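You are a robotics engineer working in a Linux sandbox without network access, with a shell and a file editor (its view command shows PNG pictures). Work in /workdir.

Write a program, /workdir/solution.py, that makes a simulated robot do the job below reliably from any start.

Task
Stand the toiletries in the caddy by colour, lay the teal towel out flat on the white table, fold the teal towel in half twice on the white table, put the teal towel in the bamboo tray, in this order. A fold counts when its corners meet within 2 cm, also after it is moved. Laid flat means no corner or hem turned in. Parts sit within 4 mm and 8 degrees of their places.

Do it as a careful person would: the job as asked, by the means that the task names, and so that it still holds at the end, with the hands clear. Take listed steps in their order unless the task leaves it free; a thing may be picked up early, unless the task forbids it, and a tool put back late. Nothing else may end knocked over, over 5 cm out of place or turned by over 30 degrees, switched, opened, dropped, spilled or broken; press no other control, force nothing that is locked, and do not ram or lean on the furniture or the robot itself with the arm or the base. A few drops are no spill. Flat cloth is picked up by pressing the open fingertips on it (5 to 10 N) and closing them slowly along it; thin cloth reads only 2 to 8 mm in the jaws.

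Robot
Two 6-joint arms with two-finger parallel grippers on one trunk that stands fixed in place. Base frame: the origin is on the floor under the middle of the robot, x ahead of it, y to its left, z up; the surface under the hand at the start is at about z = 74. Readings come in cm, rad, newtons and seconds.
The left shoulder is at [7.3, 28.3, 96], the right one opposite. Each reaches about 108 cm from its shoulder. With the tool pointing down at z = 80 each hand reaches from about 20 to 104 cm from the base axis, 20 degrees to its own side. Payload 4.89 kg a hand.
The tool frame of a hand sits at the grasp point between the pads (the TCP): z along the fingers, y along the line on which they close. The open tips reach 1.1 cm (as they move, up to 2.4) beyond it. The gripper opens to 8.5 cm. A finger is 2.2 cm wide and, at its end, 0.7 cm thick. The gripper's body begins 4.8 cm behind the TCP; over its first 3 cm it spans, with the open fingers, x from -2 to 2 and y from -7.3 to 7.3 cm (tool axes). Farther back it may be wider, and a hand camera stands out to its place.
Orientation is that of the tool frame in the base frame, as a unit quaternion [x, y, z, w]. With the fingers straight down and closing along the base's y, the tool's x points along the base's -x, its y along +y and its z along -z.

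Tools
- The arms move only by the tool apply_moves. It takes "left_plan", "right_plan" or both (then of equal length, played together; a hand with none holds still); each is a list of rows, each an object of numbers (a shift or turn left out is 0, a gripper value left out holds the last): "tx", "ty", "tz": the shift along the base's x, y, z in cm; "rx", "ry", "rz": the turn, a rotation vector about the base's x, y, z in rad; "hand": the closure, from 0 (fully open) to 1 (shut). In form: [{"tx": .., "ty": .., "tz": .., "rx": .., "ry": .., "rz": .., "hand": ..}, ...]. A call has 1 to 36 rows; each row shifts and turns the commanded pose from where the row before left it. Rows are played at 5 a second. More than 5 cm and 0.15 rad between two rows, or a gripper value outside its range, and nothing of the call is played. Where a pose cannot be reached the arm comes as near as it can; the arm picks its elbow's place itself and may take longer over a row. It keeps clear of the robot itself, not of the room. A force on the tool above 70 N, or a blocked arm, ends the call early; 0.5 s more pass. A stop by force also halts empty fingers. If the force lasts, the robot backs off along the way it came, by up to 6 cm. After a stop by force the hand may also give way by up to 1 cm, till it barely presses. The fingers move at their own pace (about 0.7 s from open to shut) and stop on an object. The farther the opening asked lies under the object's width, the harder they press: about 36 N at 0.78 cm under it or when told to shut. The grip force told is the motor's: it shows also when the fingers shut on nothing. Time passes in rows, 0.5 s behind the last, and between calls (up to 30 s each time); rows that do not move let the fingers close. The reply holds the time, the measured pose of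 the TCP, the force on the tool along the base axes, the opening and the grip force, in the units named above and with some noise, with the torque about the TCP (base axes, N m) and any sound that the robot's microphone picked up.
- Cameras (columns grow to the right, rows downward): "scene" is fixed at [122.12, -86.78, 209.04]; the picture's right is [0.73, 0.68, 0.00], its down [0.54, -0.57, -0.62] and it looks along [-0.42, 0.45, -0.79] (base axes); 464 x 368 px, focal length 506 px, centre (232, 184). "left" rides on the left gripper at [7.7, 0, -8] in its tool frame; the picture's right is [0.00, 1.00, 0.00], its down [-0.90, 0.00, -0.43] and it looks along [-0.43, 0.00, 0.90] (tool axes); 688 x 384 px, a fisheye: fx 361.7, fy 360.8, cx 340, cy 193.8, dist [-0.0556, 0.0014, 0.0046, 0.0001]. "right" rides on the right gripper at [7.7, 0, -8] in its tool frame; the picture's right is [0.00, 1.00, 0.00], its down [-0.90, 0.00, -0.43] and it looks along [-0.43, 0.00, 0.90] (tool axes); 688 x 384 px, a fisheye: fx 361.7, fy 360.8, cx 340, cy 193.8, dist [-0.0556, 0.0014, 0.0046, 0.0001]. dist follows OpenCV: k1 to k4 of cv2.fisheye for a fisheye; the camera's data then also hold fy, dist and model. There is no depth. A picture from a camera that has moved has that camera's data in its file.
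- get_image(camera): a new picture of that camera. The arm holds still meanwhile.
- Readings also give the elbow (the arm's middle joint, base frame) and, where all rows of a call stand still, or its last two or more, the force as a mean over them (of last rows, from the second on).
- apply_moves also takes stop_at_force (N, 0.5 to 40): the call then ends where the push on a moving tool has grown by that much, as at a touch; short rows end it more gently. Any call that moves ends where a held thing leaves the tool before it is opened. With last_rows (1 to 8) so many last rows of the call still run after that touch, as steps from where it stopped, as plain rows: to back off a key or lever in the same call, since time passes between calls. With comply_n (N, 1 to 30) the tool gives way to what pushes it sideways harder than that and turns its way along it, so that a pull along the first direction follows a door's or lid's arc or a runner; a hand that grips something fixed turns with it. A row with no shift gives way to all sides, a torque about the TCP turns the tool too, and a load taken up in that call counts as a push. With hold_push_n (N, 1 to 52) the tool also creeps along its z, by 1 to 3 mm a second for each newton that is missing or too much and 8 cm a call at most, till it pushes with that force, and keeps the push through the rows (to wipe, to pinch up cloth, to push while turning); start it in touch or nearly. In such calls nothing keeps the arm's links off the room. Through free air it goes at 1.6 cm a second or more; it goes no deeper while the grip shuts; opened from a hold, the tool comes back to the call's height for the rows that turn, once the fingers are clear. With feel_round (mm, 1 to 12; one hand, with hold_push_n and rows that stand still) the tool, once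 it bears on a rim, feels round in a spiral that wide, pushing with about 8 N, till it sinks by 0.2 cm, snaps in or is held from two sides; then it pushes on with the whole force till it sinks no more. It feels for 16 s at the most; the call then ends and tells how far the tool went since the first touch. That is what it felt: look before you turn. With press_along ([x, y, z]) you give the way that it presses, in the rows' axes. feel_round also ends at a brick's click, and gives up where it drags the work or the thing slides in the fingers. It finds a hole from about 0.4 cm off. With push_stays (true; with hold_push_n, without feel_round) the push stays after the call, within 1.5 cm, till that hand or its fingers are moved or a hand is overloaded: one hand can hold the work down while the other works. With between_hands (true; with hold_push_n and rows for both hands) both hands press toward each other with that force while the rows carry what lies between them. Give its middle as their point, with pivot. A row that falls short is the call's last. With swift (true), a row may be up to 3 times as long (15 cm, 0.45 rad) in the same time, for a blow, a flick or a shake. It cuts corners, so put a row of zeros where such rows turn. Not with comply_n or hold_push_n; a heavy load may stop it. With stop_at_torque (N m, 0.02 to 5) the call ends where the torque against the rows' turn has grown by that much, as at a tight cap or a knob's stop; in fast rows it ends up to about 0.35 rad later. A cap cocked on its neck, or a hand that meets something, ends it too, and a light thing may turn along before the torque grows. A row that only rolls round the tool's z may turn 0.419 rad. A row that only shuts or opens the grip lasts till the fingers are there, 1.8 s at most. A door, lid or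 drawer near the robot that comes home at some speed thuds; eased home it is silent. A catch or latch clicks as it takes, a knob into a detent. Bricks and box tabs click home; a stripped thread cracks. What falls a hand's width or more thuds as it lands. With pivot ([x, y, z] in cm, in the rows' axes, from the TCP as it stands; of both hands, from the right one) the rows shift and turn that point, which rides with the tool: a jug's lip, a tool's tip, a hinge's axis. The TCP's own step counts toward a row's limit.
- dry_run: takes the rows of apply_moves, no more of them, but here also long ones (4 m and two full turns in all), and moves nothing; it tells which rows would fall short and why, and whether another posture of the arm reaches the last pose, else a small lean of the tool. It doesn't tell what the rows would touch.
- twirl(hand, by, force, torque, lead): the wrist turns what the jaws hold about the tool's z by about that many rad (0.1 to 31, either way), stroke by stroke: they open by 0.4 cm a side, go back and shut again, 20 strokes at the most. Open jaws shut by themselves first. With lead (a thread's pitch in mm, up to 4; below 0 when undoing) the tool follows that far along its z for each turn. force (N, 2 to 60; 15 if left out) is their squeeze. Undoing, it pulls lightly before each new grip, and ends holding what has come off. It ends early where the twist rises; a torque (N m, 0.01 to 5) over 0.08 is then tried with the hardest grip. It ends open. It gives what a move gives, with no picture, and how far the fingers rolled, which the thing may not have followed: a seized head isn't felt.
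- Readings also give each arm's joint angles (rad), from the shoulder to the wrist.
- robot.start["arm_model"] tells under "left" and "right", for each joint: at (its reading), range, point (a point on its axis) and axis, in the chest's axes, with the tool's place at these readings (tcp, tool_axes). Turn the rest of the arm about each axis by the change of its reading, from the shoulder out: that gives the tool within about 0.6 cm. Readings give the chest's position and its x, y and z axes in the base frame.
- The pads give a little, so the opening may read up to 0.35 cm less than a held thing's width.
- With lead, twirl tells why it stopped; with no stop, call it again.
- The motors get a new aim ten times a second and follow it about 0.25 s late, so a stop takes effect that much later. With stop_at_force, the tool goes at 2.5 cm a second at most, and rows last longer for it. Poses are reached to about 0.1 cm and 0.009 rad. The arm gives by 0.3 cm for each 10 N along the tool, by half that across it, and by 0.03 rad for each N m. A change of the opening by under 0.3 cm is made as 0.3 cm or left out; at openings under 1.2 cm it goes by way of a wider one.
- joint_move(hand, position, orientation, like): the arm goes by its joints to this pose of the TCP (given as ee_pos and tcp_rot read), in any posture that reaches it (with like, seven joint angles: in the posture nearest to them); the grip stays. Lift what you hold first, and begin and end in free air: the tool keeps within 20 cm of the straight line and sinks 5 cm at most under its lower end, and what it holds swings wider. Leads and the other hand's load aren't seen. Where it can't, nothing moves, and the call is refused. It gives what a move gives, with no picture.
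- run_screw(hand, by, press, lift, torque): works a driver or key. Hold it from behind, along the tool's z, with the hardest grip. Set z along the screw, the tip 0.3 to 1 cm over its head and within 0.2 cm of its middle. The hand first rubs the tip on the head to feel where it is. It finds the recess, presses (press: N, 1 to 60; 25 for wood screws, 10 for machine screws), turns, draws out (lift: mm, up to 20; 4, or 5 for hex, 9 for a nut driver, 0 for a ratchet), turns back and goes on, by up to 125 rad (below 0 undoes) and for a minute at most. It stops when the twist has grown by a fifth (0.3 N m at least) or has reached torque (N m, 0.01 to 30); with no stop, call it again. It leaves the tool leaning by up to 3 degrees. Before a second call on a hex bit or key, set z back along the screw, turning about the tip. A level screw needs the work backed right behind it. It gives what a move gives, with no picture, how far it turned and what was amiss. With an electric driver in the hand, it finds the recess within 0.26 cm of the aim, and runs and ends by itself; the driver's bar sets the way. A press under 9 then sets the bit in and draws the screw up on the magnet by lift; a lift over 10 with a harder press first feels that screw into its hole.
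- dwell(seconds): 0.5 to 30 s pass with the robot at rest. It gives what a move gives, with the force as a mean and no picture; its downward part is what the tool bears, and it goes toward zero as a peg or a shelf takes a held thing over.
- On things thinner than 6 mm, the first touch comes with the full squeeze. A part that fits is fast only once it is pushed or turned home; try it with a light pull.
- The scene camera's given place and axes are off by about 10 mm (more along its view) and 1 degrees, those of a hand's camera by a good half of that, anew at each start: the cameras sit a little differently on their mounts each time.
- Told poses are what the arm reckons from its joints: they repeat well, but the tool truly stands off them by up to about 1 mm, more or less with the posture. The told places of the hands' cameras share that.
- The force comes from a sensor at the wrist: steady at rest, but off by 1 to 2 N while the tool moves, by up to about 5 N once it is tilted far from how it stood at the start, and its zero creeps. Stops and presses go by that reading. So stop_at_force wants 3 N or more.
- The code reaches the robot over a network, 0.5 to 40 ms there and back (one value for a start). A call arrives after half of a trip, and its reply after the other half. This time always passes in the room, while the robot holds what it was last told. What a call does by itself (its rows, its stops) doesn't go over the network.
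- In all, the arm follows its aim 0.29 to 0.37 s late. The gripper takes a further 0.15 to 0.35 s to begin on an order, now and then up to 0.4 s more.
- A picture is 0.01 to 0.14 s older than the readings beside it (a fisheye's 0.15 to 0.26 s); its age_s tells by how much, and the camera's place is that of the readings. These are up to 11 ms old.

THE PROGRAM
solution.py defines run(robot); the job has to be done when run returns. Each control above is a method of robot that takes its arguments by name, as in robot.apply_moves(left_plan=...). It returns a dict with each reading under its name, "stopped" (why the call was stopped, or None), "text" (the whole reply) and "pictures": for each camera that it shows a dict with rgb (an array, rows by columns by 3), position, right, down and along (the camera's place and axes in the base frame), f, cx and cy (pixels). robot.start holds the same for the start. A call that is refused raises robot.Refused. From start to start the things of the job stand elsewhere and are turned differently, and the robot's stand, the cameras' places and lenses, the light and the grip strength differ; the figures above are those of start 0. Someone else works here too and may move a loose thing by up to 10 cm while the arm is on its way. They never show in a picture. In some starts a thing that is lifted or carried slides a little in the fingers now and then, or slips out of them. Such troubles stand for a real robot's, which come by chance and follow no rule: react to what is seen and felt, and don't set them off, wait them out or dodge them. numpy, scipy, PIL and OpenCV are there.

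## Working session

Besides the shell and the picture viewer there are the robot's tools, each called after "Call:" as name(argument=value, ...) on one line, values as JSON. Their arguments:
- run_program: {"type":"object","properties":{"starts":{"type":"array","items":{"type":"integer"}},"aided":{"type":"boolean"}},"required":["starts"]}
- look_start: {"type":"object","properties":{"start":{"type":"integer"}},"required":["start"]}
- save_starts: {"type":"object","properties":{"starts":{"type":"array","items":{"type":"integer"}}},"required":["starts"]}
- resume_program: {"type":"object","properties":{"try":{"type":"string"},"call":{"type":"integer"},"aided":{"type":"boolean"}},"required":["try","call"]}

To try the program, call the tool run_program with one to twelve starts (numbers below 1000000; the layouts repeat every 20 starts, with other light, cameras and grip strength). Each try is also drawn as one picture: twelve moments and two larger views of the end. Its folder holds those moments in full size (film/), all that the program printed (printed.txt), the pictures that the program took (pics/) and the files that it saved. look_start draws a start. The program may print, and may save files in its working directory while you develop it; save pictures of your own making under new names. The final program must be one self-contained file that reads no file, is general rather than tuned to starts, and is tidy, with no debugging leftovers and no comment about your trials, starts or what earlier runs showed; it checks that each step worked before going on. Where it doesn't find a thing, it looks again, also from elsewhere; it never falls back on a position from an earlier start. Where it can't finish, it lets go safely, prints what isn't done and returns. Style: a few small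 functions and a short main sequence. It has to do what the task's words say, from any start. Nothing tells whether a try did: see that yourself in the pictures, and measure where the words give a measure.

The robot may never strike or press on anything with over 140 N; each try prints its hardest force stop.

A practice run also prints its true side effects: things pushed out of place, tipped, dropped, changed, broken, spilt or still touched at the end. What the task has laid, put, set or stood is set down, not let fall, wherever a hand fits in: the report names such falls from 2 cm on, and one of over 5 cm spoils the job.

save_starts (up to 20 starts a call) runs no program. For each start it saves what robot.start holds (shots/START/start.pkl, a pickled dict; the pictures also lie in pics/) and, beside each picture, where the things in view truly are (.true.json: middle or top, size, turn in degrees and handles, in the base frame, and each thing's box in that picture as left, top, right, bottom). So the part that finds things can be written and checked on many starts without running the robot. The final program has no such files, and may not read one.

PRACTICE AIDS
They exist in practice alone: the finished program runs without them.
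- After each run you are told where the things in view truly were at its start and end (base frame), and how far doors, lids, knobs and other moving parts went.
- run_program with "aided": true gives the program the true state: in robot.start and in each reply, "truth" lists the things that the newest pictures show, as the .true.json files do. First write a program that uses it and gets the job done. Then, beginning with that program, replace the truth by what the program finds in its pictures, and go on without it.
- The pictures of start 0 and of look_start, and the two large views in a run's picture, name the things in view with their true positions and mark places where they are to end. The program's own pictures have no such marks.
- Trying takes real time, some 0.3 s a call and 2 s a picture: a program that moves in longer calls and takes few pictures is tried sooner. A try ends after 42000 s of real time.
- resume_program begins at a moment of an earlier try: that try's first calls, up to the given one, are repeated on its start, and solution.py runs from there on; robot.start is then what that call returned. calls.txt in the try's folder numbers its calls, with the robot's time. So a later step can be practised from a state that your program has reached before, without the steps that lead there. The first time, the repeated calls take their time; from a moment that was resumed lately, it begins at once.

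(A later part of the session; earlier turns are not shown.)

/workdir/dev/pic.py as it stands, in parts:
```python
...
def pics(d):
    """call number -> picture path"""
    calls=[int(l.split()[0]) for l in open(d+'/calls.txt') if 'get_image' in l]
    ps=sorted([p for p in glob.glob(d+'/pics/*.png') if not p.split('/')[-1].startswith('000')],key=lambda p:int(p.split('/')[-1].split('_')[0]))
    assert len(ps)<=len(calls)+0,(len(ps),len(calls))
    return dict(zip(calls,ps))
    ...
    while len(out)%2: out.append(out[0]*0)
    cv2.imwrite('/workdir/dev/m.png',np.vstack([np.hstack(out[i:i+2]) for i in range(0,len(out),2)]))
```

Call:
run_program(starts=[144,145,146,147,148,149,150,151,160,161,162,163], aided=true)

```text
start 144: the program ran to its end; ended at 918 s after 673 calls; force stops 0; side effects: guest shampoo on the floor; guest lotion on the floor; picture: runs/068_start144/film.png
truly, at the start (base frame, cm): caddy middle [40.9, 23.0, 75.8], turned -84.0 degrees; shampoo miniature middle [50.6, 24.9, 79.0], turned 84.0 degrees; shower gel miniature middle [69.5, 36.3, 78.6], turned -133.0 degrees; lotion miniature middle [51.5, 35.2, 78.4], turned -39.0 degrees; after-sun miniature middle [59.5, 21.6, 78.2], turned -32.0 degrees; wrapped soap middle [51.9, 12.2, 77.3], turned -173.0 degrees; teal towel middle [47.0, -18.5, 76.1], its own corners [[42.8, -7.1, 74.6], [38.8, -16.7, 74.7], [35.0, -29.1, 74.3], [47.4, -10.4, 80.0]], 28% lying open; white table top [65.0, -10.0, 74.0], turned -90.0 degrees; bamboo tray top [50.0, -47.5, 74.5], turned -90.0 degrees; round vase middle [90.0, 35.0, 81.6], turned -90.0 degrees
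truly, at the end (base frame, cm): caddy middle [41.0, 23.0, 75.8], turned -84.0 degrees; shampoo miniature middle [-9.0, 27.7, 1.8], turned 33.0 degrees; shower gel miniature middle [40.5, 28.0, 79.4], turned -110.0 degrees; lotion miniature middle [24.3, 47.9, 1.5], turned 108.0 degrees; after-sun miniature middle [41.5, 18.0, 79.0], turned -100.0 degrees; wrapped soap middle [42.0, 13.0, 78.1], turned -84.0 degrees; teal towel middle [47.0, -18.5, 76.1], its own corners [[42.8, -7.1, 74.6], [38.8, -16.7, 74.7], [35.0, -29.1, 74.3], [47.4, -10.4, 80.0]], 28% lying open; white table top [65.0, -10.0, 74.0], turned -90.0 degrees; bamboo tray top [50.0, -47.5, 74.5], turned -90.0 degrees; bamboo tray middle [50.0, -47.5, 75.2], turned -90.0 degrees
Not done: standing the toiletries in the caddy, as the teal toiletry would not go into the caddy.

start 145: the program ran to its end; ended at 972 s after 631 calls; force stops 0; side effects: none; picture: runs/068_start145/film.png
truly, at the start (base frame, cm): caddy middle [35.0, 43.9, 75.8], turned 94.0 degrees; shampoo miniature middle [67.6, 22.5, 79.0], turned 2.0 degrees; shower gel miniature middle [46.1, 42.3, 78.6], turned 76.0 degrees; lotion miniature middle [68.8, 33.3, 78.4], turned 47.0 degrees; after-sun miniature middle [34.2, 21.8, 78.2], turned -118.0 degrees; wrapped soap middle [50.1, 28.1, 77.3], turned -76.0 degrees; teal towel middle [42.5, 1.6, 76.1], its own corners [[38.6, 12.2, 74.6], [34.6, 2.1, 74.4], [31.9, -9.2, 74.7], [44.8, 8.0, 78.4]], 28% lying open; white table top [60.0, 0.0, 74.0], turned -90.0 degrees; bamboo tray top [45.0, -37.5, 74.5], turned -90.0 degrees; round vase middle [85.0, 45.0, 81.6], turned -90.0 degrees
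truly, at the end (base frame, cm): caddy middle [35.0, 43.9, 75.8], turned 94.0 degrees; shampoo miniature middle [35.8, 33.9, 79.8], turned -25.0 degrees; shower gel miniature middle [35.3, 38.9, 79.4], turned 79.0 degrees; lotion miniature middle [35.1, 43.9, 79.2], turned -5.0 degrees; after-sun miniature middle [28.0, 33.3, 75.4], turned -86.0 degrees; wrapped soap middle [34.3, 53.9, 78.1], turned -86.0 degrees; teal towel middle [42.5, 1.6, 76.1], its own corners [[38.6, 12.2, 74.6], [34.6, 2.1, 74.4], [31.9, -9.2, 74.7], [44.8, 8.0, 78.4]], 28% lying open; white table top [60.0, 0.0, 74.0], turned -90.0 degrees; bamboo tray top [45.0, -37.5, 74.5], turned -90.0 degrees; bamboo tray middle [45.0, -37.5, 75.2], turned -90.0 degrees
Not done: standing the toiletries in the caddy, as the yellow toiletry would not go into the caddy.

start 146: the program ran to its end; ended at 1138 s after 722 calls; force stops 0; side effects: none; picture: runs/068_start146/film.png
truly, at the start (base frame, cm): caddy middle [43.4, 41.5, 75.8], turned -6.0 degrees; shampoo miniature middle [71.9, 42.3, 79.0], turned -62.0 degrees; shower gel miniature middle [57.1, 26.4, 78.6], turned 105.0 degrees; lotion miniature middle [35.6, 30.7, 78.4], turned -48.0 degrees; after-sun miniature middle [76.3, 34.6, 78.2], turned -32.0 degrees; wrapped soap middle [63.1, 17.7, 77.3], turned 137.0 degrees; teal towel middle [46.4, -9.3, 76.2], its own corners [[40.9, 0.5, 74.6], [38.8, -10.2, 74.5], [37.9, -21.4, 74.6], [47.3, -2.7, 79.8]], 26% lying open; white table top [60.0, 0.0, 74.0], turned -90.0 degrees; bamboo tray top [45.0, -37.5, 74.5], turned -90.0 degrees; round vase middle [85.0, 45.0, 81.6], turned -90.0 degrees; bamboo tray middle [45.0, -37.5, 75.2], turned -90.0 degrees
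truly, at the end (base frame, cm): caddy middle [43.4, 41.8, 75.8], turned -8.0 degrees; shampoo miniature middle [33.4, 43.1, 79.8], turned 78.0 degrees; shower gel miniature middle [38.5, 42.3, 79.4], turned 89.0 degrees; lotion miniature middle [43.3, 41.8, 79.2], turned 45.0 degrees; after-sun miniature middle [48.4, 41.1, 79.0], turned -170.0 degrees; wrapped soap middle [53.4, 40.5, 78.1], turned 172.0 degrees; teal towel middle [46.4, -9.3, 76.2], its own corners [[40.9, 0.5, 74.6], [38.8, -10.2, 74.5], [37.9, -21.4, 74.6], [47.3, -2.7, 79.8]], 26% lying open; white table top [60.0, 0.0, 74.0], turned -90.0 degrees; bamboo tray top [45.0, -37.5, 74.5], turned -90.0 degrees; bamboo tray middle [45.0, -37.5, 75.2], turned -90.0 degrees

start 147: the program ran to its end; ended at 1000 s after 632 calls; force stops 0; side effects: guest shower gel on the floor; picture: runs/068_start147/film.png
truly, at the start (base frame, cm): caddy middle [29.0, 18.0, 75.8], turned -79.0 degrees; shampoo miniature middle [42.7, 16.0, 79.0], turned -145.0 degrees; shower gel miniature middle [60.9, 14.6, 78.6], turned 176.0 degrees; lotion miniature middle [54.1, 32.6, 78.4], turned -131.0 degrees; after-sun miniature middle [45.1, 48.3, 78.2], turned -141.0 degrees; wrapped soap middle [67.1, 38.8, 77.3], turned -115.0 degrees; teal towel middle [42.8, -8.0, 76.1], its own corners [[38.9, 2.6, 74.6], [35.0, -7.4, 74.5], [31.5, -17.1, 74.5], [41.9, 0.3, 80.9]], 27% lying open; white table top [55.0, -5.0, 74.0], turned -90.0 degrees; bamboo tray top [40.0, -42.5, 74.5], turned -90.0 degrees; round vase middle [80.0, 40.0, 81.6], turned -90.0 degrees; bamboo tray middle [40.0, -42.5, 75.2], turned -90.0 degrees
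truly, at the end (base frame, cm): caddy middle [29.0, 18.0, 75.8], turned -79.0 degrees; shampoo miniature middle [26.9, 27.7, 79.8], turned -16.0 degrees; shower gel miniature middle [16.7, 24.1, 1.6], turned 89.0 degrees; lotion miniature middle [29.0, 18.0, 79.2], turned -99.0 degrees; after-sun miniature middle [30.0, 13.1, 79.0], turned -140.0 degrees; wrapped soap middle [30.9, 8.2, 78.1], turned -79.0 degrees; teal towel middle [42.8, -8.0, 76.1], its own corners [[38.9, 2.6, 74.6], [35.0, -7.4, 74.5], [31.5, -17.1, 74.5], [41.9, 0.3, 80.9]], 27% lying open; white table top [55.0, -5.0, 74.0], turned -90.0 degrees; bamboo tray top [40.0, -42.5, 74.5], turned -90.0 degrees; bamboo tray middle [40.0, -42.5, 75.2], turned -90.0 degrees
Not done: standing the toiletries in the caddy, as the orange toiletry would not go into the caddy.

start 148: the program ran to its end; ended at 1403 s after 866 calls; force stops 0; side effects: guest shampoo on the floor; picture: runs/068_start148/film.png
truly, at the start (base frame, cm): caddy middle [35.8, 46.2, 75.8], turned 89.0 degrees; shampoo miniature middle [56.0, 31.4, 79.0], turned -55.0 degrees; shower gel miniature middle [67.6, 38.9, 78.6], turned 170.0 degrees; lotion miniature middle [56.3, 41.3, 78.4], turned 75.0 degrees; after-sun miniature middle [56.5, 21.2, 78.2], turned 27.0 degrees; wrapped soap middle [62.9, 25.0, 77.3], turned 135.0 degrees; teal towel middle [43.8, -6.0, 75.9], its own corners [[42.8, 5.7, 74.6], [36.5, -2.3, 74.8], [29.6, -15.5, 74.4], [46.7, 2.1, 79.3]], 30% lying open; white table top [60.0, 0.0, 74.0], turned -90.0 degrees; bamboo tray top [45.0, -37.5, 74.5], turned -90.0 degrees; round vase middle [85.0, 45.0, 81.6], turned -90.0 degrees; bamboo tray middle [45.0, -37.5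, 75.2], turned -90.0 degrees
truly, at the end (base frame, cm): caddy middle [35.9, 46.2, 75.8], turned 89.0 degrees; shampoo miniature middle [24.0, 37.6, 1.8], turned -87.0 degrees; shower gel miniature middle [35.7, 41.1, 79.4], turned 134.0 degrees; lotion miniature middle [35.9, 46.1, 79.2], turned -123.0 degrees; after-sun miniature middle [36.0, 51.1, 79.0], turned 2.0 degrees; wrapped soap middle [36.2, 56.1, 78.1], turned 89.0 degrees; teal towel middle [43.8, -6.0, 75.9], its own corners [[42.8, 5.7, 74.6], [36.5, -2.3, 74.8], [29.6, -15.5, 74.4], [46.7, 2.1, 79.3]], 30% lying open; white table top [60.0, 0.0, 74.0], turned -90.0 degrees; bamboo tray top [45.0, -37.5, 74.5], turned -90.0 degrees; bamboo tray middle [45.0, -37.5, 75.2], turned -90.0 degrees
Not done: standing the toiletries in the caddy, as the teal toiletry would not go into the caddy.

start 149: the program ran to its end; ended at 920 s after 580 calls; force stops 0; side effects: none; picture: runs/068_start149/film.png
truly, at the start (base frame, cm): caddy middle [35.2, 35.1, 75.8], turned 106.0 degrees; shampoo miniature middle [63.5, 26.8, 79.0], turned -115.0 degrees; shower gel miniature middle [47.3, 28.2, 78.6], turned -176.0 degrees; lotion miniature middle [65.3, 3.9, 78.4], turned -140.0 degrees; after-sun miniature middle [42.8, 18.2, 78.2], turned -154.0 degrees; wrapped soap middle [63.3, 33.5, 77.3], turned -149.0 degrees; teal towel middle [46.4, -16.4, 76.1], its own corners [[43.0, -6.1, 74.5], [38.8, -16.0, 74.4], [35.8, -27.0, 74.7], [47.7, -9.1, 79.5]], 27% lying open; white table top [60.0, -10.0, 74.0], turned -90.0 degrees; bamboo tray top [45.0, -47.5, 74.5], turned -90.0 degrees; round vase middle [85.0, 35.0, 81.6], turned -90.0 degrees
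truly, at the end (base frame, cm): caddy middle [35.2, 35.1, 75.8], turned 107.0 degrees; shampoo miniature middle [38.0, 25.5, 79.8], turned 172.0 degrees; shower gel miniature middle [36.5, 30.4, 79.4], turned 170.0 degrees; lotion miniature middle [35.2, 35.0, 79.2], turned -122.0 degrees; after-sun miniature middle [47.3, 47.0, 75.4], turned 123.0 degrees; wrapped soap middle [32.4, 44.7, 78.1], turned -75.0 degrees; teal towel middle [46.4, -16.4, 76.1], its own corners [[43.0, -6.1, 74.5], [38.8, -16.0, 74.4], [35.8, -27.0, 74.7], [47.7, -9.1, 79.5]], 27% lying open; white table top [60.0, -10.0, 74.0], turned -90.0 degrees; bamboo tray top [45.0, -47.5, 74.5], turned -90.0 degrees; bamboo tray middle [45.0, -47.5, 75.2], turned -90.0 degrees
Not done: standing the toiletries in the caddy, as the yellow toiletry would not go into the caddy.

start 150: the program ran to its end; ended at 737 s after 517 calls; force stops 0; side effects: none; picture: runs/068_start150/film.png
truly, at the start (base frame, cm): caddy middle [32.8, 34.5, 75.8], turned -57.0 degrees; shampoo miniature middle [49.3, 25.9, 79.0], turned 122.0 degrees; shower gel miniature middle [60.6, 50.1, 78.6], turned 114.0 degrees; lotion miniature middle [60.3, 26.2, 78.4], turned 161.0 degrees; after-sun miniature middle [46.0, 46.9, 78.2], turned -12.0 degrees; wrapped soap middle [51.9, 41.5, 77.3], turned 118.0 degrees; teal towel middle [41.7, -12.1, 76.2], its own corners [[33.9, -3.4, 74.5], [34.6, -14.9, 74.3], [37.7, -26.2, 76.3], [36.6, -3.6, 78.3]], 28% lying open; white table top [55.0, 0.0, 74.0], turned -90.0 degrees; bamboo tray top [40.0, -37.5, 74.5], turned -90.0 degrees; round vase middle [80.0, 45.0, 81.6], turned -90.0 degrees; bamboo tray middle [40.0, -37.5, 75.2],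 turned -90.0 degrees
truly, at the end (base frame, cm): caddy middle [32.8, 34.5, 75.8], turned -57.0 degrees; shampoo miniature middle [27.3, 43.0, 79.8], turned 86.0 degrees; shower gel miniature middle [23.0, 33.7, 75.6], turned 114.0 degrees; lotion miniature middle [32.8, 34.5, 79.2], turned 156.0 degrees; after-sun miniature middle [35.5, 30.3, 79.0], turned -1.0 degrees; wrapped soap middle [38.2, 26.1, 78.1], turned 122.0 degrees; teal towel middle [41.7, -12.1, 76.2], its own corners [[33.9, -3.4, 74.5], [34.6, -14.9, 74.3], [37.7, -26.2, 76.3], [36.6, -3.6, 78.3]], 28% lying open; white table top [55.0, 0.0, 74.0], turned -90.0 degrees; bamboo tray top [40.0, -37.5, 74.5], turned -90.0 degrees; bamboo tray middle [40.0, -37.5, 75.2], turned -90.0 degrees
Not done: standing the toiletries in the caddy, as the orange toiletry would not go into the caddy.

start 151: the program ran to its end; ended at 708 s after 459 calls; force stops 0; side effects: none; picture: runs/068_start151/film.png
truly, at the start (base frame, cm): caddy middle [51.3, 38.1, 75.8], turned -1.0 degrees; shampoo miniature middle [61.9, 16.0, 79.0], turned -43.0 degrees; shower gel miniature middle [37.5, 20.9, 78.6], turned 82.0 degrees; lotion miniature middle [48.3, 48.9, 78.4], turned -52.0 degrees; after-sun miniature middle [76.3, 20.7, 78.2], turned -132.0 degrees; wrapped soap middle [80.5, 28.3, 77.3], turned 108.0 degrees; teal towel middle [49.0, -15.5, 76.2], its own corners [[43.5, -5.3, 74.5], [41.3, -16.5, 74.4], [41.2, -29.1, 74.6], [47.7, -8.2, 76.8]], 28% lying open; white table top [65.0, -5.0, 74.0], turned -90.0 degrees; bamboo tray top [50.0, -42.5, 74.5], turned -90.0 degrees; bamboo tray middle [50.0, -42.5, 75.2], turned -90.0 degrees; round vase middle [90.0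, 40.0, 81.6], turned -90.0 degrees
truly, at the end (base frame, cm): caddy middle [51.3, 38.1, 75.8], turned -1.0 degrees; shampoo miniature middle [41.3, 38.3, 79.8], turned -1.0 degrees; shower gel miniature middle [46.2, 38.2, 79.4], turned 81.0 degrees; lotion miniature middle [51.3, 38.1, 79.2], turned -126.0 degrees; after-sun miniature middle [56.3, 38.0, 79.0], turned 77.0 degrees; wrapped soap middle [61.3, 37.8, 78.1], turned 179.0 degrees; teal towel middle [49.0, -15.5, 76.2], its own corners [[43.5, -5.3, 74.5], [41.3, -16.5, 74.4], [41.2, -29.1, 74.6], [47.7, -8.2, 76.8]], 28% lying open; white table top [65.0, -5.0, 74.0], turned -90.0 degrees; bamboo tray top [50.0, -42.5, 74.5], turned -90.0 degrees; bamboo tray middle [50.0, -42.5, 75.2], turned -90.0 degrees

start 160: the program ran to its end; ended at 1224 s after 849 calls; force stops 0; side effects: none; picture: runs/068_start160/film.png
truly, at the start (base frame, cm): caddy middle [53.5, 26.5, 75.8], turned -87.0 degrees; shampoo miniature middle [44.2, 26.5, 79.0], turned -8.0 degrees; shower gel miniature middle [38.0, 17.0, 78.6], turned -147.0 degrees; lotion miniature middle [75.9, 38.1, 78.4], turned -94.0 degrees; after-sun miniature middle [61.9, 33.8, 78.2], turned 87.0 degrees; wrapped soap middle [68.6, 44.4, 77.3], turned 148.0 degrees; teal towel middle [53.4, -20.9, 76.0], its own corners [[47.6, -11.0, 74.5], [45.4, -21.9, 74.6], [45.0, -33.8, 74.7], [49.4, -13.0, 79.0]], 28% lying open; white table top [70.0, -10.0, 74.0], turned -90.0 degrees; bamboo tray top [55.0, -47.5, 74.5], turned -90.0 degrees; bamboo tray middle [55.0, -47.5, 75.2], turned -90.0 degrees
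truly, at the end (base frame, cm): caddy middle [53.2, 26.5, 75.8], turned -88.0 degrees; shampoo miniature middle [52.9, 36.5, 79.8], turned -7.0 degrees; shower gel miniature middle [51.6, 29.6, 82.2], turned -139.0 degrees; lotion miniature middle [59.5, 11.7, 75.5], turned -28.0 degrees; after-sun miniature middle [53.4, 21.5, 79.0], turned 103.0 degrees; wrapped soap middle [53.7, 16.5, 78.1], turned -88.0 degrees; teal towel middle [53.4, -20.9, 76.0], its own corners [[47.6, -11.0, 74.5], [45.4, -21.9, 74.6], [45.0, -33.8, 74.7], [49.4, -13.0, 79.0]], 28% lying open; white table top [70.0, -10.0, 74.0], turned -90.0 degrees; bamboo tray top [55.0, -47.5, 74.5], turned -90.0 degrees; bamboo tray middle [55.0, -47.5, 75.2], turned -90.0 degrees
Not done: standing the toiletries in the caddy, as the orange toiletry would not go into the caddy.

start 161: the program ran to its end; ended at 1620 s after 965 calls; force stops 0; side effects: none; picture: runs/068_start161/film.png
truly, at the start (base frame, cm): caddy middle [34.2, 19.7, 75.8], turned -91.0 degrees; shampoo miniature middle [64.4, 23.7, 79.0], turned 173.0 degrees; shower gel miniature middle [54.0, 11.5, 78.6], turned -138.0 degrees; lotion miniature middle [48.0, 21.2, 78.4], turned 62.0 degrees; after-sun miniature middle [63.2, 41.1, 78.2], turned 49.0 degrees; wrapped soap middle [54.4, 24.6, 77.3], turned 26.0 degrees; teal towel middle [36.4, -13.0, 75.9], its own corners [[33.9, -2.1, 74.5], [28.9, -11.0, 74.5], [25.1, -24.7, 74.6], [38.5, -4.5, 80.1]], 29% lying open; white table top [55.0, -10.0, 74.0], turned -90.0 degrees; bamboo tray top [40.0, -47.5, 74.5], turned -90.0 degrees; round vase middle [80.0, 35.0, 81.6], turned -90.0 degrees
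truly, at the end (base frame, cm): caddy middle [34.2, 19.7, 75.8], turned -91.0 degrees; shampoo miniature middle [42.3, 29.8, 79.0], turned -53.0 degrees; shower gel miniature middle [34.2, 29.9, 79.4], turned -145.0 degrees; lotion miniature middle [34.3, 19.7, 79.2], turned 62.0 degrees; after-sun miniature middle [34.1, 14.7, 79.0], turned 51.0 degrees; wrapped soap middle [34.1, 9.7, 78.1], turned 89.0 degrees; teal towel middle [36.4, -13.0, 75.9], its own corners [[33.9, -2.1, 74.5], [28.9, -11.0, 74.5], [25.1, -24.7, 74.6], [38.5, -4.5, 80.1]], 29% lying open; white table top [55.0, -10.0, 74.0], turned -90.0 degrees; bamboo tray top [40.0, -47.5, 74.5], turned -90.0 degrees; bamboo tray middle [40.0, -47.5, 75.2], turned -90.0 degrees
Not done: standing the toiletries in the caddy, as the orange toiletry would not go into the caddy.

start 162: the program ran to its end; ended at 763 s after 461 calls; force stops 0; side effects: none; picture: runs/068_start162/film.png
truly, at the start (base frame, cm): caddy middle [44.2, 20.3, 75.8], turned 98.0 degrees; shampoo miniature middle [65.4, 16.1, 79.0], turned -45.0 degrees; shower gel miniature middle [70.0, 40.9, 78.6], turned 157.0 degrees; lotion miniature middle [46.0, 39.8, 78.4], turned 160.0 degrees; after-sun miniature middle [63.5, 31.2, 78.2], turned -31.0 degrees; wrapped soap middle [69.6, 24.4, 77.3], turned 23.0 degrees; teal towel middle [48.5, -7.3, 76.1], its own corners [[44.6, 4.2, 74.6], [40.4, -5.2, 74.6], [39.0, -21.0, 74.3], [48.9, 1.2, 80.0]], 27% lying open; white table top [65.0, -5.0, 74.0], turned -90.0 degrees; bamboo tray top [50.0, -42.5, 74.5], turned -90.0 degrees; bamboo tray middle [50.0, -42.5, 75.2], turned -90.0 degrees
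truly, at the end (base frame, cm): caddy middle [44.2, 20.3, 75.8], turned 98.0 degrees; shampoo miniature middle [45.6, 10.4, 79.8], turned -62.0 degrees; shower gel miniature middle [44.9, 15.3, 79.4], turned -179.0 degrees; lotion miniature middle [44.2, 20.2, 79.2], turned 175.0 degrees; after-sun miniature middle [43.6, 25.2, 79.0], turned -110.0 degrees; wrapped soap middle [42.9, 30.2, 78.1], turned 98.0 degrees; teal towel middle [48.5, -7.3, 76.1], its own corners [[44.6, 4.2, 74.6], [40.4, -5.2, 74.6], [39.0, -21.0, 74.3], [48.9, 1.2, 80.0]], 27% lying open; white table top [65.0, -5.0, 74.0], turned -90.0 degrees; bamboo tray top [50.0, -42.5, 74.5], turned -90.0 degrees; bamboo tray middle [50.0, -42.5, 75.2], turned -90.0 degrees

start 163: the program ran to its end; ended at 956 s after 710 calls; force stops 0; side effects: guest shampoo on the floor; picture: runs/068_start163/film.png
truly, at the start (base frame, cm): caddy middle [31.3, 33.1, 75.8], turned -94.0 degrees; shampoo miniature middle [39.9, 31.1, 79.0], turned 78.0 degrees; shower gel miniature middle [39.6, 21.0, 78.6], turned -76.0 degrees; lotion miniature middle [44.7, 41.4, 78.4], turned 16.0 degrees; after-sun miniature middle [60.2, 23.8, 78.2], turned -50.0 degrees; wrapped soap middle [46.5, 34.1, 77.3], turned 143.0 degrees; teal towel middle [36.4, -10.7, 76.0], its own corners [[33.3, 0.6, 74.5], [28.5, -8.8, 74.7], [24.1, -21.8, 74.7], [37.1, -2.4, 79.8]], 30% lying open; white table top [55.0, -5.0, 74.0], turned -90.0 degrees; bamboo tray top [40.0, -42.5, 74.5], turned -90.0 degrees; round vase middle [80.0, 40.0, 81.6], turned -90.0 degrees
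truly, at the end (base frame, cm): caddy middle [31.3, 33.1, 75.8], turned -95.0 degrees; shower gel miniature middle [31.7, 38.1, 79.4], turned -170.0 degrees; lotion miniature middle [31.3, 33.1, 79.2], turned 20.0 degrees; after-sun miniature middle [30.9, 28.2, 79.0], turned 62.0 degrees; wrapped soap middle [30.5, 23.1, 78.1], turned 86.0 degrees; teal towel middle [36.4, -10.7, 76.0], its own corners [[33.3, 0.6, 74.5], [28.5, -8.8, 74.7], [24.1, -21.8, 74.7], [37.1, -2.4, 79.8]], 30% lying open; white table top [55.0, -5.0, 74.0], turned -90.0 degrees; bamboo tray top [40.0, -42.5, 74.5], turned -90.0 degrees; bamboo tray middle [40.0, -42.5, 75.2], turned -90.0 degrees
Not done: standing the toiletries in the caddy, as the teal toiletry would not go into the caddy.
```

```bash
cd /workdir && cp dev/solution_cand3.py solution.py; for d in runs/068_*; do echo "== $d"; grep "DROPPED\|TROUBLE\|leaning\| lies \|wall\|stopped" $d/log.txt | cut -c1-95 | head -40; done
```

```text
== runs/068_start144
75/122 DROPPED pink [10.31  2.95] 6.2
118/182 DROPPED yellow [4.79 9.3 ] 4.3
145/220 DROPPED purple [-3.    3.23] 6.2
188/277 DROPPED orange [-6.73  9.96] 6.2
219/320 DROPPED teal [-10.  -0.] 6.2
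265/368 TROUBLE the teal toiletry is not to be seen
294/411 DROPPED yellow [3.65 8.74] 6.2
364/496 TROUBLE the teal toiletry is not to be seen
388/529 pink lies [ 0.05 -0.   -0.  ] tilt90 gap 1.6 [51.85 13.11 75.8   0.12  0.8   0.  ] [70.
481/665 TROUBLE the purple toiletry is not to be seen
505/696 orange lies [-0.   -0.07 -0.  ] tilt90 gap 1.6 [52.7  28.67 75.14 -1.05  0.8   0.  ] [6
541/756 DROPPED orange [ 9.12 10.23] 1.3
611/846 TROUBLE the teal toiletry is not to be seen
655/894 TROUBLE the purple toiletry is not to be seen
667/912 TROUBLE standing the toiletries in the caddy the teal toiletry would not go into the ca
673/918 wall 852
== runs/068_start145
75/120 DROPPED pink [-6.22 -6.07] 6.2
102/159 DROPPED yellow [-22.     6.36] 1.3
130/202 DROPPED purple [ 6.37 -4.12] 6.2
169/258 DROPPED orange [ -2.36 -10.86] 1.3
196/302 DROPPED teal [-15.34  -8.87] 1.3
223/347 DROPPED pink [ 4.33 -0.18] 6.2
290/456 DROPPED teal [-14.47  -7.93] 4.97
369/581 DROPPED yellow [-9.6   3.23] 12.6
412/639 DROPPED purple [ 3.04 -5.  ] 6.2
479/737 yellow lies [-0.25 -0.01 -0.  ] tilt90 gap -2.08 [28.54 33.36 74.8   0.09  0.3   0.  ] 
479/737 TROUBLE there is no room to take the yellow toiletry
503/772 purple lies [ 0.06  0.01 -0.  ] tilt90 gap 1.6 [46.16 45.93 75.14 -0.8   0.8   0.  ] [5
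538/831 !! stopped stopped in row 8 (left hand): the held thing left the tool; the commanded po
589/908 yellow lies [-0.22 -0.03 -0.  ] tilt90 gap -2.08 [28.58 33.33 74.8   0.08  0.3   0.  ] 
589/908 TROUBLE there is no room to take the yellow toiletry
613/945 yellow lies [-0.24 -0.01 -0.  ] tilt90 gap -2.08 [28.55 33.35 74.8   0.08  0.3   0.  ] 
613/945 TROUBLE there is no room to take the yellow toiletry
625/964 TROUBLE standing the toiletries in the caddy the yellow toiletry would not go into the 
631/972 wall 893
== runs/068_start146
75/123 DROPPED pink [19.68 -5.37] 1.3
102/162 DROPPED yellow [29.15 -2.52] 1.3
103/163 !! stopped stopped in row 3 (left hand): the held thing left the tool; the commanded po
133/204 DROPPED purple [-0. -4.] 6.2
176/267 DROPPED orange [-3.64 -8.37] 1.3
204/310 DROPPED teal [-5.59  0.45] 6.2
255/394 DROPPED pink [12.67 -0.  ] 6.2
322/491 yellow lies [ 0.05 -0.04 -0.  ] tilt90 gap 1.6 [74.73 33.46 74.98  0.25 -0.6   0.  ] [6
358/555 DROPPED yellow [15.22 -6.37] 3.75
409/627 purple lies [-0.02 -0.07 -0.  ] tilt90 gap 1.6 [52.81 25.31 75.14  0.96  0.8   0.  ] [6
469/725 teal lies [-0.14 -0.09 -0.  ] tilt90 gap -0.14 [37.23 34.66 75.2   0.22  0.    0.  ] [6
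488/754 pink lies [-0.01 -0.09 -0.  ] tilt90 gap 0.69 [62.28 41.63 74.98  0.26  0.6   0.  ] [60
556/875 teal lies [-0.15 -0.08 -0.  ] tilt90 gap -0.04 [37.21 34.68 75.2   0.22  0.    0.  ] [6
575/902 teal lies [-0.11 -0.09 -0.  ] tilt90 gap -0.04 [37.25 34.66 75.2   0.22  0.    0.  ] [6
594/929 teal lies [-0.13 -0.09 -0.  ] tilt90 gap -0.02 [37.23 34.66 75.2   0.22  0.    0.  ] [6
613/957 teal lies [-0.14 -0.07 -0.  ] tilt90 gap -0.04 [37.23 34.68 75.2   0.22  0.    0.  ] [6
632/985 teal lies [-0.11 -0.07 -0.  ] tilt90 gap -0.06 [37.25 34.67 75.2   0.22  0.    0.  ] [6
668/1043 teal lies [-0.11 -0.03 -0.  ] tilt90 gap 1.6 [60.09 14.92 75.2  -0.03 -0.6   0.  ] [45
722/1138 wall 1059
== runs/068_start147
76/121 DROPPED pink [15.87  3.9 ] 6.2
107/167 DROPPED yellow [-17.45  20.79] 1.3
134/205 DROPPED purple [-3.24  9.64] 1.3
162/248 DROPPED orange [-5.  0.] 6.2
196/297    leaning -0.12 2.69 [24.08 24.46 81.1 ] [ 7.38  0.36 79.5 ] tilt90
220/327 TROUBLE the orange toiletry is not to be seen
249/373 DROPPED teal [-8.67 -0.  ] 11.8
365/530 TROUBLE the orange toiletry is not to be seen
393/578 pink lies [ 0.07 -0.04 -0.  ] tilt90 gap -1.51 [37.26  9.26 74.82 -1.45 -0.4   0.  ] [6
411/612 teal lies [-0.05  0.09 -0.  ] tilt90 gap 1.6 [29.64 37.44 75.2   2.01 -0.3   0.  ] [60.
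447/674 pink lies [ 0.04 -0.1  -0.  ] tilt90 gap 0.75 [39.83  9.29 74.82 -1.46 -0.4   0.  ] [75
520/809 teal lies [-0.01 -0.03 -0.  ] tilt90 gap 1.6 [59.75 15.01 75.2   2.    0.8   0.  ] [65.
614/974 TROUBLE the orange toiletry is not to be seen
626/994 TROUBLE standing the toiletries in the caddy the orange toiletry would not go into the 
632/1000 wall 950
== runs/068_start148
75/121 DROPPED pink [ -0.1  -16.81] 11.4
103/167 DROPPED yellow [ 3.82 -0.85] 6.2
146/233 DROPPED purple [ -2.08 -10.04] 3.93
174/277 DROPPED orange [-7.67  0.  ] 6.2
217/346 DROPPED teal [-10.3   -1.47] 6.2
263/406 TROUBLE the teal toiletry is not to be seen
304/485 DROPPED pink [ 8.78 -7.31] 6.2
383/606 TROUBLE the teal toiletry is not to be seen
419/655 yellow lies [ 0.01 -0.01 -0.  ] tilt90 gap 0.93 [71.53 57.1  74.98  1.72 -0.6   0.  ] [
467/742 orange lies [ 0.03  0.05 -0.  ] tilt89 gap 1.08 [34.67 43.03 78.6  -1.19 -0.4   0.  ] [
503/814 DROPPED purple [0. 0.] 6.2
570/923 yellow lies [ 0.    0.01 -0.  ] tilt90 gap 1.6 [60.15 15.01 75.14  1.5   0.8   0.  ] [4
607/988 DROPPED yellow [ 1.11 -2.2 ] 6.2
645/1044 purple lies [-0.11  0.01 -0.  ] tilt90 gap 0.15 [27.99 43.46 74.9   3.1  -0.3   0.  ] 
654/1073 !! stopped stopped in row 10 (left hand): the held thing left the tool; the commanded 
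680/1102 purple lies [-0.01  0.08 -0.  ] tilt90 gap 1.6 [59.82 11.48 75.14  1.5   0.8   0.  ] [
740/1205 yellow lies [-0.05 -0.   -0.  ] tilt90 gap 1.6 [44.05 44.63 75.14 -0.03  0.8   0.  ] [
776/1266 !! stopped stopped in row 15 (left hand): the held thing left the tool; the commanded 
848/1373 TROUBLE the teal toiletry is not to be seen
860/1394 TROUBLE standing the toiletries in the caddy the teal toiletry would not go into the c
866/1403 wall 1199
== runs/068_start149
68/100 DROPPED yellow [ 5. -0.] 6.2
115/169 DROPPED purple [-19.95  -6.2 ] 1.3
116/171 !! stopped stopped in row 3 (left hand): the held thing left the tool; the commanded po
142/206 DROPPED orange [-5.65 -1.2 ] 6.2
190/283 DROPPED teal [-10.  -0.] 6.2
246/380 DROPPED pink [ 7.32 -3.6 ] 6.2
355/561 yellow lies [ 0.07 -0.07 -0.  ] tilt90 gap -1.28 [48.04 47.37 74.82  0.57 -0.4   0.  ] 
355/561 TROUBLE there is no room to take the yellow toiletry
379/596 orange lies [ 0.12 -0.03 -0.  ] tilt90 gap 0.98 [47.24 31.92 75.    0.21  0.6   0.  ] [
439/695 teal lies [-0.14 -0.07 -0.  ] tilt90 gap 0.49 [28.93 12.21 75.2  -0.2  -0.4   0.  ] [55
475/756 DROPPED teal [-14.95  -3.1 ] 6.2
538/856 yellow lies [-0.1  -0.18 -0.  ] tilt90 gap -1.18 [47.87 47.25 74.82  0.57 -0.4   0.  ] 
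538/856 TROUBLE there is no room to take the yellow toiletry
562/892 yellow lies [ 0.03 -0.07 -0.  ] tilt90 gap -1.29 [48.01 47.36 74.82  0.57 -0.4   0.  ] 
562/892 TROUBLE there is no room to take the yellow toiletry
574/912 TROUBLE standing the toiletries in the caddy the yellow toiletry would not go into the 
580/920 wall 854
== runs/068_start150
75/114 DROPPED pink [ 6.8  11.34] 1.3
102/154 DROPPED yellow [5. 0.] 6.2
125/186 DROPPED purple [ 4.67 11.55] 9.2
168/248 DROPPED orange [-5.  0.] 6.2
215/314 DROPPED teal [-7.23  0.98] 6.2
329/480 purple lies [ 0.06 -0.   -0.  ] tilt90 gap 1.6 [50.35 30.82 75.14 -0.44  0.8   0.  ] [6
411/603 TROUBLE the orange toiletry is not to be seen
455/658 TROUBLE the orange toiletry is not to be seen
499/713 TROUBLE the orange toiletry is not to be seen
511/732 TROUBLE standing the toiletries in the caddy the orange toiletry would not go into the 
517/737 wall 722
== runs/068_start151
75/117 DROPPED pink [17.11 -3.35] 3.75
102/157 DROPPED yellow [ 5. -7.] 4.97
129/196 DROPPED purple [-1.99  6.74] 6.2
156/233 DROPPED orange [-10.21 -10.76] 1.3
184/275 DROPPED teal [-7.69 -3.86] 6.2
259/393 !! stopped stopped in row 13 (left hand): the held thing left the tool; the commanded p
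414/639 DROPPED teal [-7.65 -7.62] 1.3
459/708 wall 691
== runs/068_start160
67/102 DROPPED pink [ 3.28 10.87] 1.3
94/143 DROPPED yellow [0.27 3.54] 6.2
137/197 DROPPED purple [-7.2  10.51] 1.3
168/241 DROPPED orange [-2.5  -1.42] 6.2
223/310 DROPPED teal [-0.45 -9.2 ] 6.2
307/420 TROUBLE the orange toiletry is not to be seen
360/495 yellow lies [-0.02  0.03 -0.  ] tilt90 gap -1.31 [59.49 22.82 74.82  1.56 -0.4   0.  ] 
378/527 purple lies [ 0.    0.07 -0.  ] tilt90 gap 0.89 [60.95 36.21 74.9  -2.15  0.    0.  ] [
434/615    leaning 0.04 0.98 [52.72 31.5  81.09] [ 0.92  1.9  -1.11]
446/632 TROUBLE the orange toiletry is not to be seen
470/661 yellow lies [-0.    0.06 -0.  ] tilt90 gap -0.05 [60.9  22.86 74.82  1.57 -0.4   0.  ] 
489/689 purple lies [ 0.02 -0.04 -0.  ] tilt90 gap 1.6 [65.04  4.97 75.14 -2.    0.8   0.  ] [4
497/706 !! stopped stopped in row 6 (left hand): the held thing left the tool; the commanded po
523/736 yellow lies [ 0.02  0.06 -0.  ] tilt90 gap -0.03 [60.92 22.86 74.82  1.57 -0.4   0.  ] 
542/764 purple lies [ 0.03 -0.01 -0.  ] tilt90 gap 1.6 [66.2   6.92 75.14 -1.94  0.8   0.  ] [4
550/781 !! stopped stopped in row 7 (left hand): the held thing left the tool; the commanded po
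576/812 yellow lies [ 0.02  0.02 -0.  ] tilt90 gap -0.03 [60.92 22.82 74.82  1.57 -0.4   0.  ] 
595/841 purple lies [ 0.02 -0.02 -0.  ] tilt90 gap 1.43 [59.   10.95 75.14 -1.85  0.8   0.  ] [
631/906 DROPPED purple [9.42 6.52] 6.2
657/934 yellow lies [-0.06 -0.03 -0.  ] tilt90 gap -0.03 [60.85 23.37 74.82  1.56 -0.4   0.  ] 
696/982 TROUBLE the orange toiletry is not to be seen
720/1011 yellow lies [-0.01 -0.04 -0.  ] tilt90 gap 0.15 [60.89 23.36 74.82  1.56 -0.4   0.  ] 
780/1107 purple lies [ 0.03  0.04 -0.  ] tilt90 gap -1.22 [58.99 13.33 75.14  1.09 -0.8   0.  ]
798/1141 purple lies [-0.02 -0.06 -0.  ] tilt90 gap 0.02 [59.94 12.53 75.14  1.09 -0.8   0.  ] 
817/1169 purple lies [-0.   -0.04 -0.  ] tilt90 gap 0.02 [59.96 12.55 75.14 -2.05  0.8   0.  ] 
836/1200 purple lies [-0.01  0.01 -0.  ] tilt90 gap -0.02 [59.95 12.6  75.14 -2.05  0.8   0.  ]
843/1216 TROUBLE standing the toiletries in the caddy the orange toiletry would not go into the
849/1224 wall 1114
== runs/068_start161
75/116 DROPPED pink [ 6.21 10.69] 1.3
101/156 !! stopped stopped in row 14 (left hand): the held thing left the tool; the commanded p
104/162 DROPPED yellow [-1.98  5.42] 6.2
143/216 DROPPED purple [-0.9  7.6] 3.75
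171/258 DROPPED orange [-7.67  0.  ] 6.2
217/309 TROUBLE the orange toiletry is not to be seen
247/358 DROPPED teal [-16.67  -0.  ] 6.2
488/777 DROPPED teal [-17.05   0.58] 3.06
530/827 TROUBLE the orange toiletry is not to be seen
770/1269 TROUBLE the orange toiletry is not to be seen
884/1480 !! stopped stopped in row 32 (left hand): the held thing left the tool; the commanded 
959/1613 TROUBLE standing the toiletries in the caddy the orange toiletry would not go into the
965/1620 wall 1486
== runs/068_start162
75/118 DROPPED pink [ 6.94 -8.43] 4.97
102/162 DROPPED yellow [11.67 -0.  ] 6.2
146/233 DROPPED purple [-0.  4.] 6.2
185/299 DROPPED orange [  4.44 -16.74] 1.3
212/339 DROPPED teal [-8.84 -7.67] 4.97
296/472 yellow lies [ 0.11  0.02 -0.  ] tilt90 gap 0.74 [45.7  30.16 78.4   1.97 -0.4   0.  ] [
410/672 teal lies [ 0.23 -0.07  0.  ] tilt90 gap 1.6 [59.17 11.45 75.2  -0.2   0.8   0.  ] [65.
461/763 wall 729
== runs/068_start163
120/120 DROPPED pink [9.62 1.36] 6.2
163/189 DROPPED yellow [5.58 5.73] 12.8
205/247 DROPPED purple [-5.26  7.25] 4.97
232/286 DROPPED orange [7.71 7.13] 12.8
266/322 TROUBLE the orange toiletry is not to be seen
295/366 DROPPED teal [1.31 8.71] 3.14
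392/515 DROPPED teal [-10.  -0.] 6.2
438/566 TROUBLE the teal toiletry is not to be seen
474/619 orange lies [ 0.07  0.01 -0.  ] tilt90 gap 1.43 [38.33 18.85 75.14 -1.88  0.8   0.  ] [
505/672 yellow lies [-0.1   0.06 -0.  ] tilt90 gap 1.6 [42.41 26.55 75.14 -0.12  0.8   0.  ] [6
513/686 !! stopped stopped in row 5 (left hand): the held thing left the tool; the commanded po
588/784 TROUBLE the teal toiletry is not to be seen
612/816 yellow lies [-0.09  0.07 -0.  ] tilt90 gap 1.6 [42.72 33.87 75.14 -0.13  0.8   0.  ] [5
692/930 TROUBLE the teal toiletry is not to be seen
704/949 TROUBLE standing the toiletries in the caddy the teal toiletry would not go into the ca
710/956 wall 897
```

```bash
cd /workdir && cat runs/068_*/log.txt | grep -c DROPPED; awk -F/ '$1>=556 && $1<=600' runs/068_start146/log.txt | cut -c1-200; sed -n 560,566p runs/068_start146/calls.txt; echo; awk -F/ '$1>=168 && $1<=197 || $1>=264 && $1<=308' runs/068_start160/log.txt | cut -c1-200;  echo; awk -F/ '$1>=168 && $1<=190 || $1>=375 && $1<=411' runs/068_start150/log.txt | cut -c1-200; echo;  awk -F/ '$1>=171 && $1<=217' runs/068_start161/log.txt | cut -c1-200; python - <<'E'
import sys; sys.path.insert(0,'dev')
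from pic import *
out=[]
for s,ks in ((150,(383,387,391,395)),(160,(275,279,283,287)),(161,(189,193,197,201))):
    P=pics(f'runs/068_start{s}')
    for a in ks:
        k=min(P,key=lambda c:abs(c-a)); im=cv2.resize(cv2.imread(P[k]),None,fx=.7,fy=.7); cv2.putText(im,f'{s} {k}',(50,20),0,.6,(0,0,255),2); out.append(im)
cv2.imwrite('dev/m.png',np.vstack([np.hstack(out[i:i+4]) for i in range(0,len(out),4)]))
E
```

```text
76
556/875 teal lies [-0.15 -0.08 -0.  ] tilt90 gap -0.04 [37.21 34.68 75.2   0.22  0.    0.  ] [60.  15.  75.2  0.   0.   0. ]
560/881    over 0.66 [-0.19 -0.1  -0.  ] tilt90
571/898    both 0.64 False [-0.19 -0.09 -0.  ] tilt90
575/902 teal lies [-0.11 -0.09 -0.  ] tilt90 gap -0.04 [37.25 34.66 75.2   0.22  0.    0.  ] [60.  15.  75.2  0.   0.   0. ]
579/908    over 0.69 [-0.21 -0.11 -0.  ] tilt90
590/925    both 0.64 False [-0.22 -0.1  -0.  ] tilt90
594/929 teal lies [-0.13 -0.09 -0.  ] tilt90 gap -0.02 [37.23 34.66 75.2   0.22  0.    0.  ] [60.  15.  75.2  0.   0.   0. ]
598/935    over 0.67 [-0.18 -0.08 -0.  ] tilt90
560 880.6 s get_image
561 884.9 s apply_moves
562 887.0 s apply_moves
563 889.3 s apply_moves
564 889.4 s dry_run
565 891.3 s apply_moves
566 892.5 s dwell

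168/241 DROPPED orange [-2.5  -1.42] 6.2
168/241    carried [1 1 1 1 1 1 1 6 6 6 6 6 6 6 6 6 6 6] 4.0 [52.48 30.17 84.45 -0.01  0.   -0.01]
174/247    caddy 158 [-0.02  0.    0.06]
174/247    seated [-1. -1. -1. -1. -1. -1. -1. -1. -1. -1. -1. -1. -1. -1. -1. -1. -1. -1.] [-0.19  0.12 -0.  ] -0.65 -0.19 (array([ 1.82, -1.54,  3.6 ]), 0, '')
178/253    caddy 171 [-0.01  0.02  0.24]
178/253    seated [-1.  -1.  -1.  -1.  -1.  -1.  -1.  -1.  -1.  -0.6 -1.  -1.  -1.  -1.  -1.  -1.  -1.  -1. ] [-0.   -0.09 -0.  ] -0.48 -0.26 (array([ 1.82, -1.54,  3.6 ]), 0, '')
182/259    caddy 158 [-0.03 -0.03  0.1 ]
182/259    seated [-1. -1. -1. -1. -1. -1. -1. -1. -1. -1. -1. -1. -1. -1. -1. -1. -1. -1.] [-0.3   0.14 -0.  ] -0.65 -0.2 (array([ 1.82, -1.54,  3.6 ]), 0, '')
266/374       load [-0.4  0.6  4. ] [-0.05 -0.03  0.02]
266/374       away [-0.97 -0.25] [1.04 0.26]
268/381    down -2.85 (array([-0.08,  0.08,  0.8 ]), 1, 179.0)
275/388    caddy 118 [ 0.03 -0.01 -0.01]
275/388    seated [1. 1. 1. 1. 1. 1. 1. 1. 1. 1. 1. 1. 1. 1. 1. 1. 1. 1.] [-0.01 -0.   -0.  ] -0.41 0.68 (array([0.02, 0.08, 0.8 ]), 0, 179.0)
307/420 TROUBLE the orange toiletry is not to be seen

168/248 DROPPED orange [-5.  0.] 6.2
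168/248    carried [1 1 1 1 1 1 1 1 1 1 1 1 1 1 1 1 1 6 6 6 6 6 6] 3.92 [29.99 38.61 84.36 -0.53  0.2  -0.  ]
174/255    caddy 155 [-0.05  0.01 -0.  ]
174/255    seated [ 1.   1.   1.   1.   1.   1.   1.   1.   1.  -0.9 -0.9 -1.  -0.5 -0.3  0.7  1.   1.   1. ] [0. 0. 0.] -0.54 -0.03 (array([ 0.33, -8.65, -0.4 ]), 90, '')
178/262    caddy 161 [0.03 0.01 0.03]
178/262    seated [-0.4 -0.   0.4  0.6  0.8  1.   0.6 -0.2 -0.9 -1.  -1.  -0.3  0.2 -0.1 -0.8 -0.4  0.2 -0.4] [0. 0. 0.] -0.46 -0.04 (array([ 0.33, -8.65, -0.4 ]), 90, '')
182/268    caddy 153 [-0.04  0.02 -0.  ]
182/268    seated [ 1.   1.   1.   1.   1.   1.   0.9  0.6  1.  -1.  -1.  -0.6 -0.2  0.3  0.9  1.   1.   1. ] [0. 0. 0.] -0.55 -0.03 (array([ 0.33, -8.65, -0.4 ]), 90, '')
379/568    caddy 100 [-0.04  0.01 -0.12]
379/568    seated [ 1.   1.   1.   1.   1.   1.   1.   1.   1.  -0.7  0.2  0.9  1.   1.   1.   1.   1.   1. ] [ 0.02 -0.02  0.  ] 0.23 0.36 (array([0. , 0. , 0.8]), 0, '')
411/603 TROUBLE the orange toiletry is not to be seen

171/258 DROPPED orange [-7.67  0.  ] 6.2
171/258    carried [1 1 1 1 1 1 1 1 1 1 1 1 1 1 1 1 6 6 6 6 6 6 6 6 6 6 6 6 6] 3.96 [34.25 25.98 84.37 -0.   -0.    0.  ]
177/264    caddy 160 [-0.03  0.02  0.41]
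177/264    seated [1.  1.  1.  1.  1.  1.  1.  1.  1.  0.1 0.4 0.9 1.  1.  1.  1.  1.  1. ] [0. 0. 0.] -0.43 -0.16 (array([-5.2 , -0.18,  0.8 ]), 0, '')
181/270    caddy 165 [ 0.02 -0.02  0.31]
181/270    seated [1.  1.  1.  1.  1.  1.  1.  1.  0.5 1.  1.  1.  1.  1.  1.  1.  1.  1. ] [0. 0. 0.] -0.5 -0.1 (array([-5.2 , -0.18,  0.8 ]), 0, '')
185/277    caddy 163 [-0.05  0.01  0.42]
185/277    seated [1.  1.  1.  1.  1.  1.  1.  1.  1.  0.4 0.4 1.  1.  1.  1.  1.  1.  1. ] [0. 0. 0.] -0.43 -0.14 (array([-5.2 , -0.18,  0.8 ]), 0, '')
217/309 TROUBLE the orange toiletry is not to be seen
```

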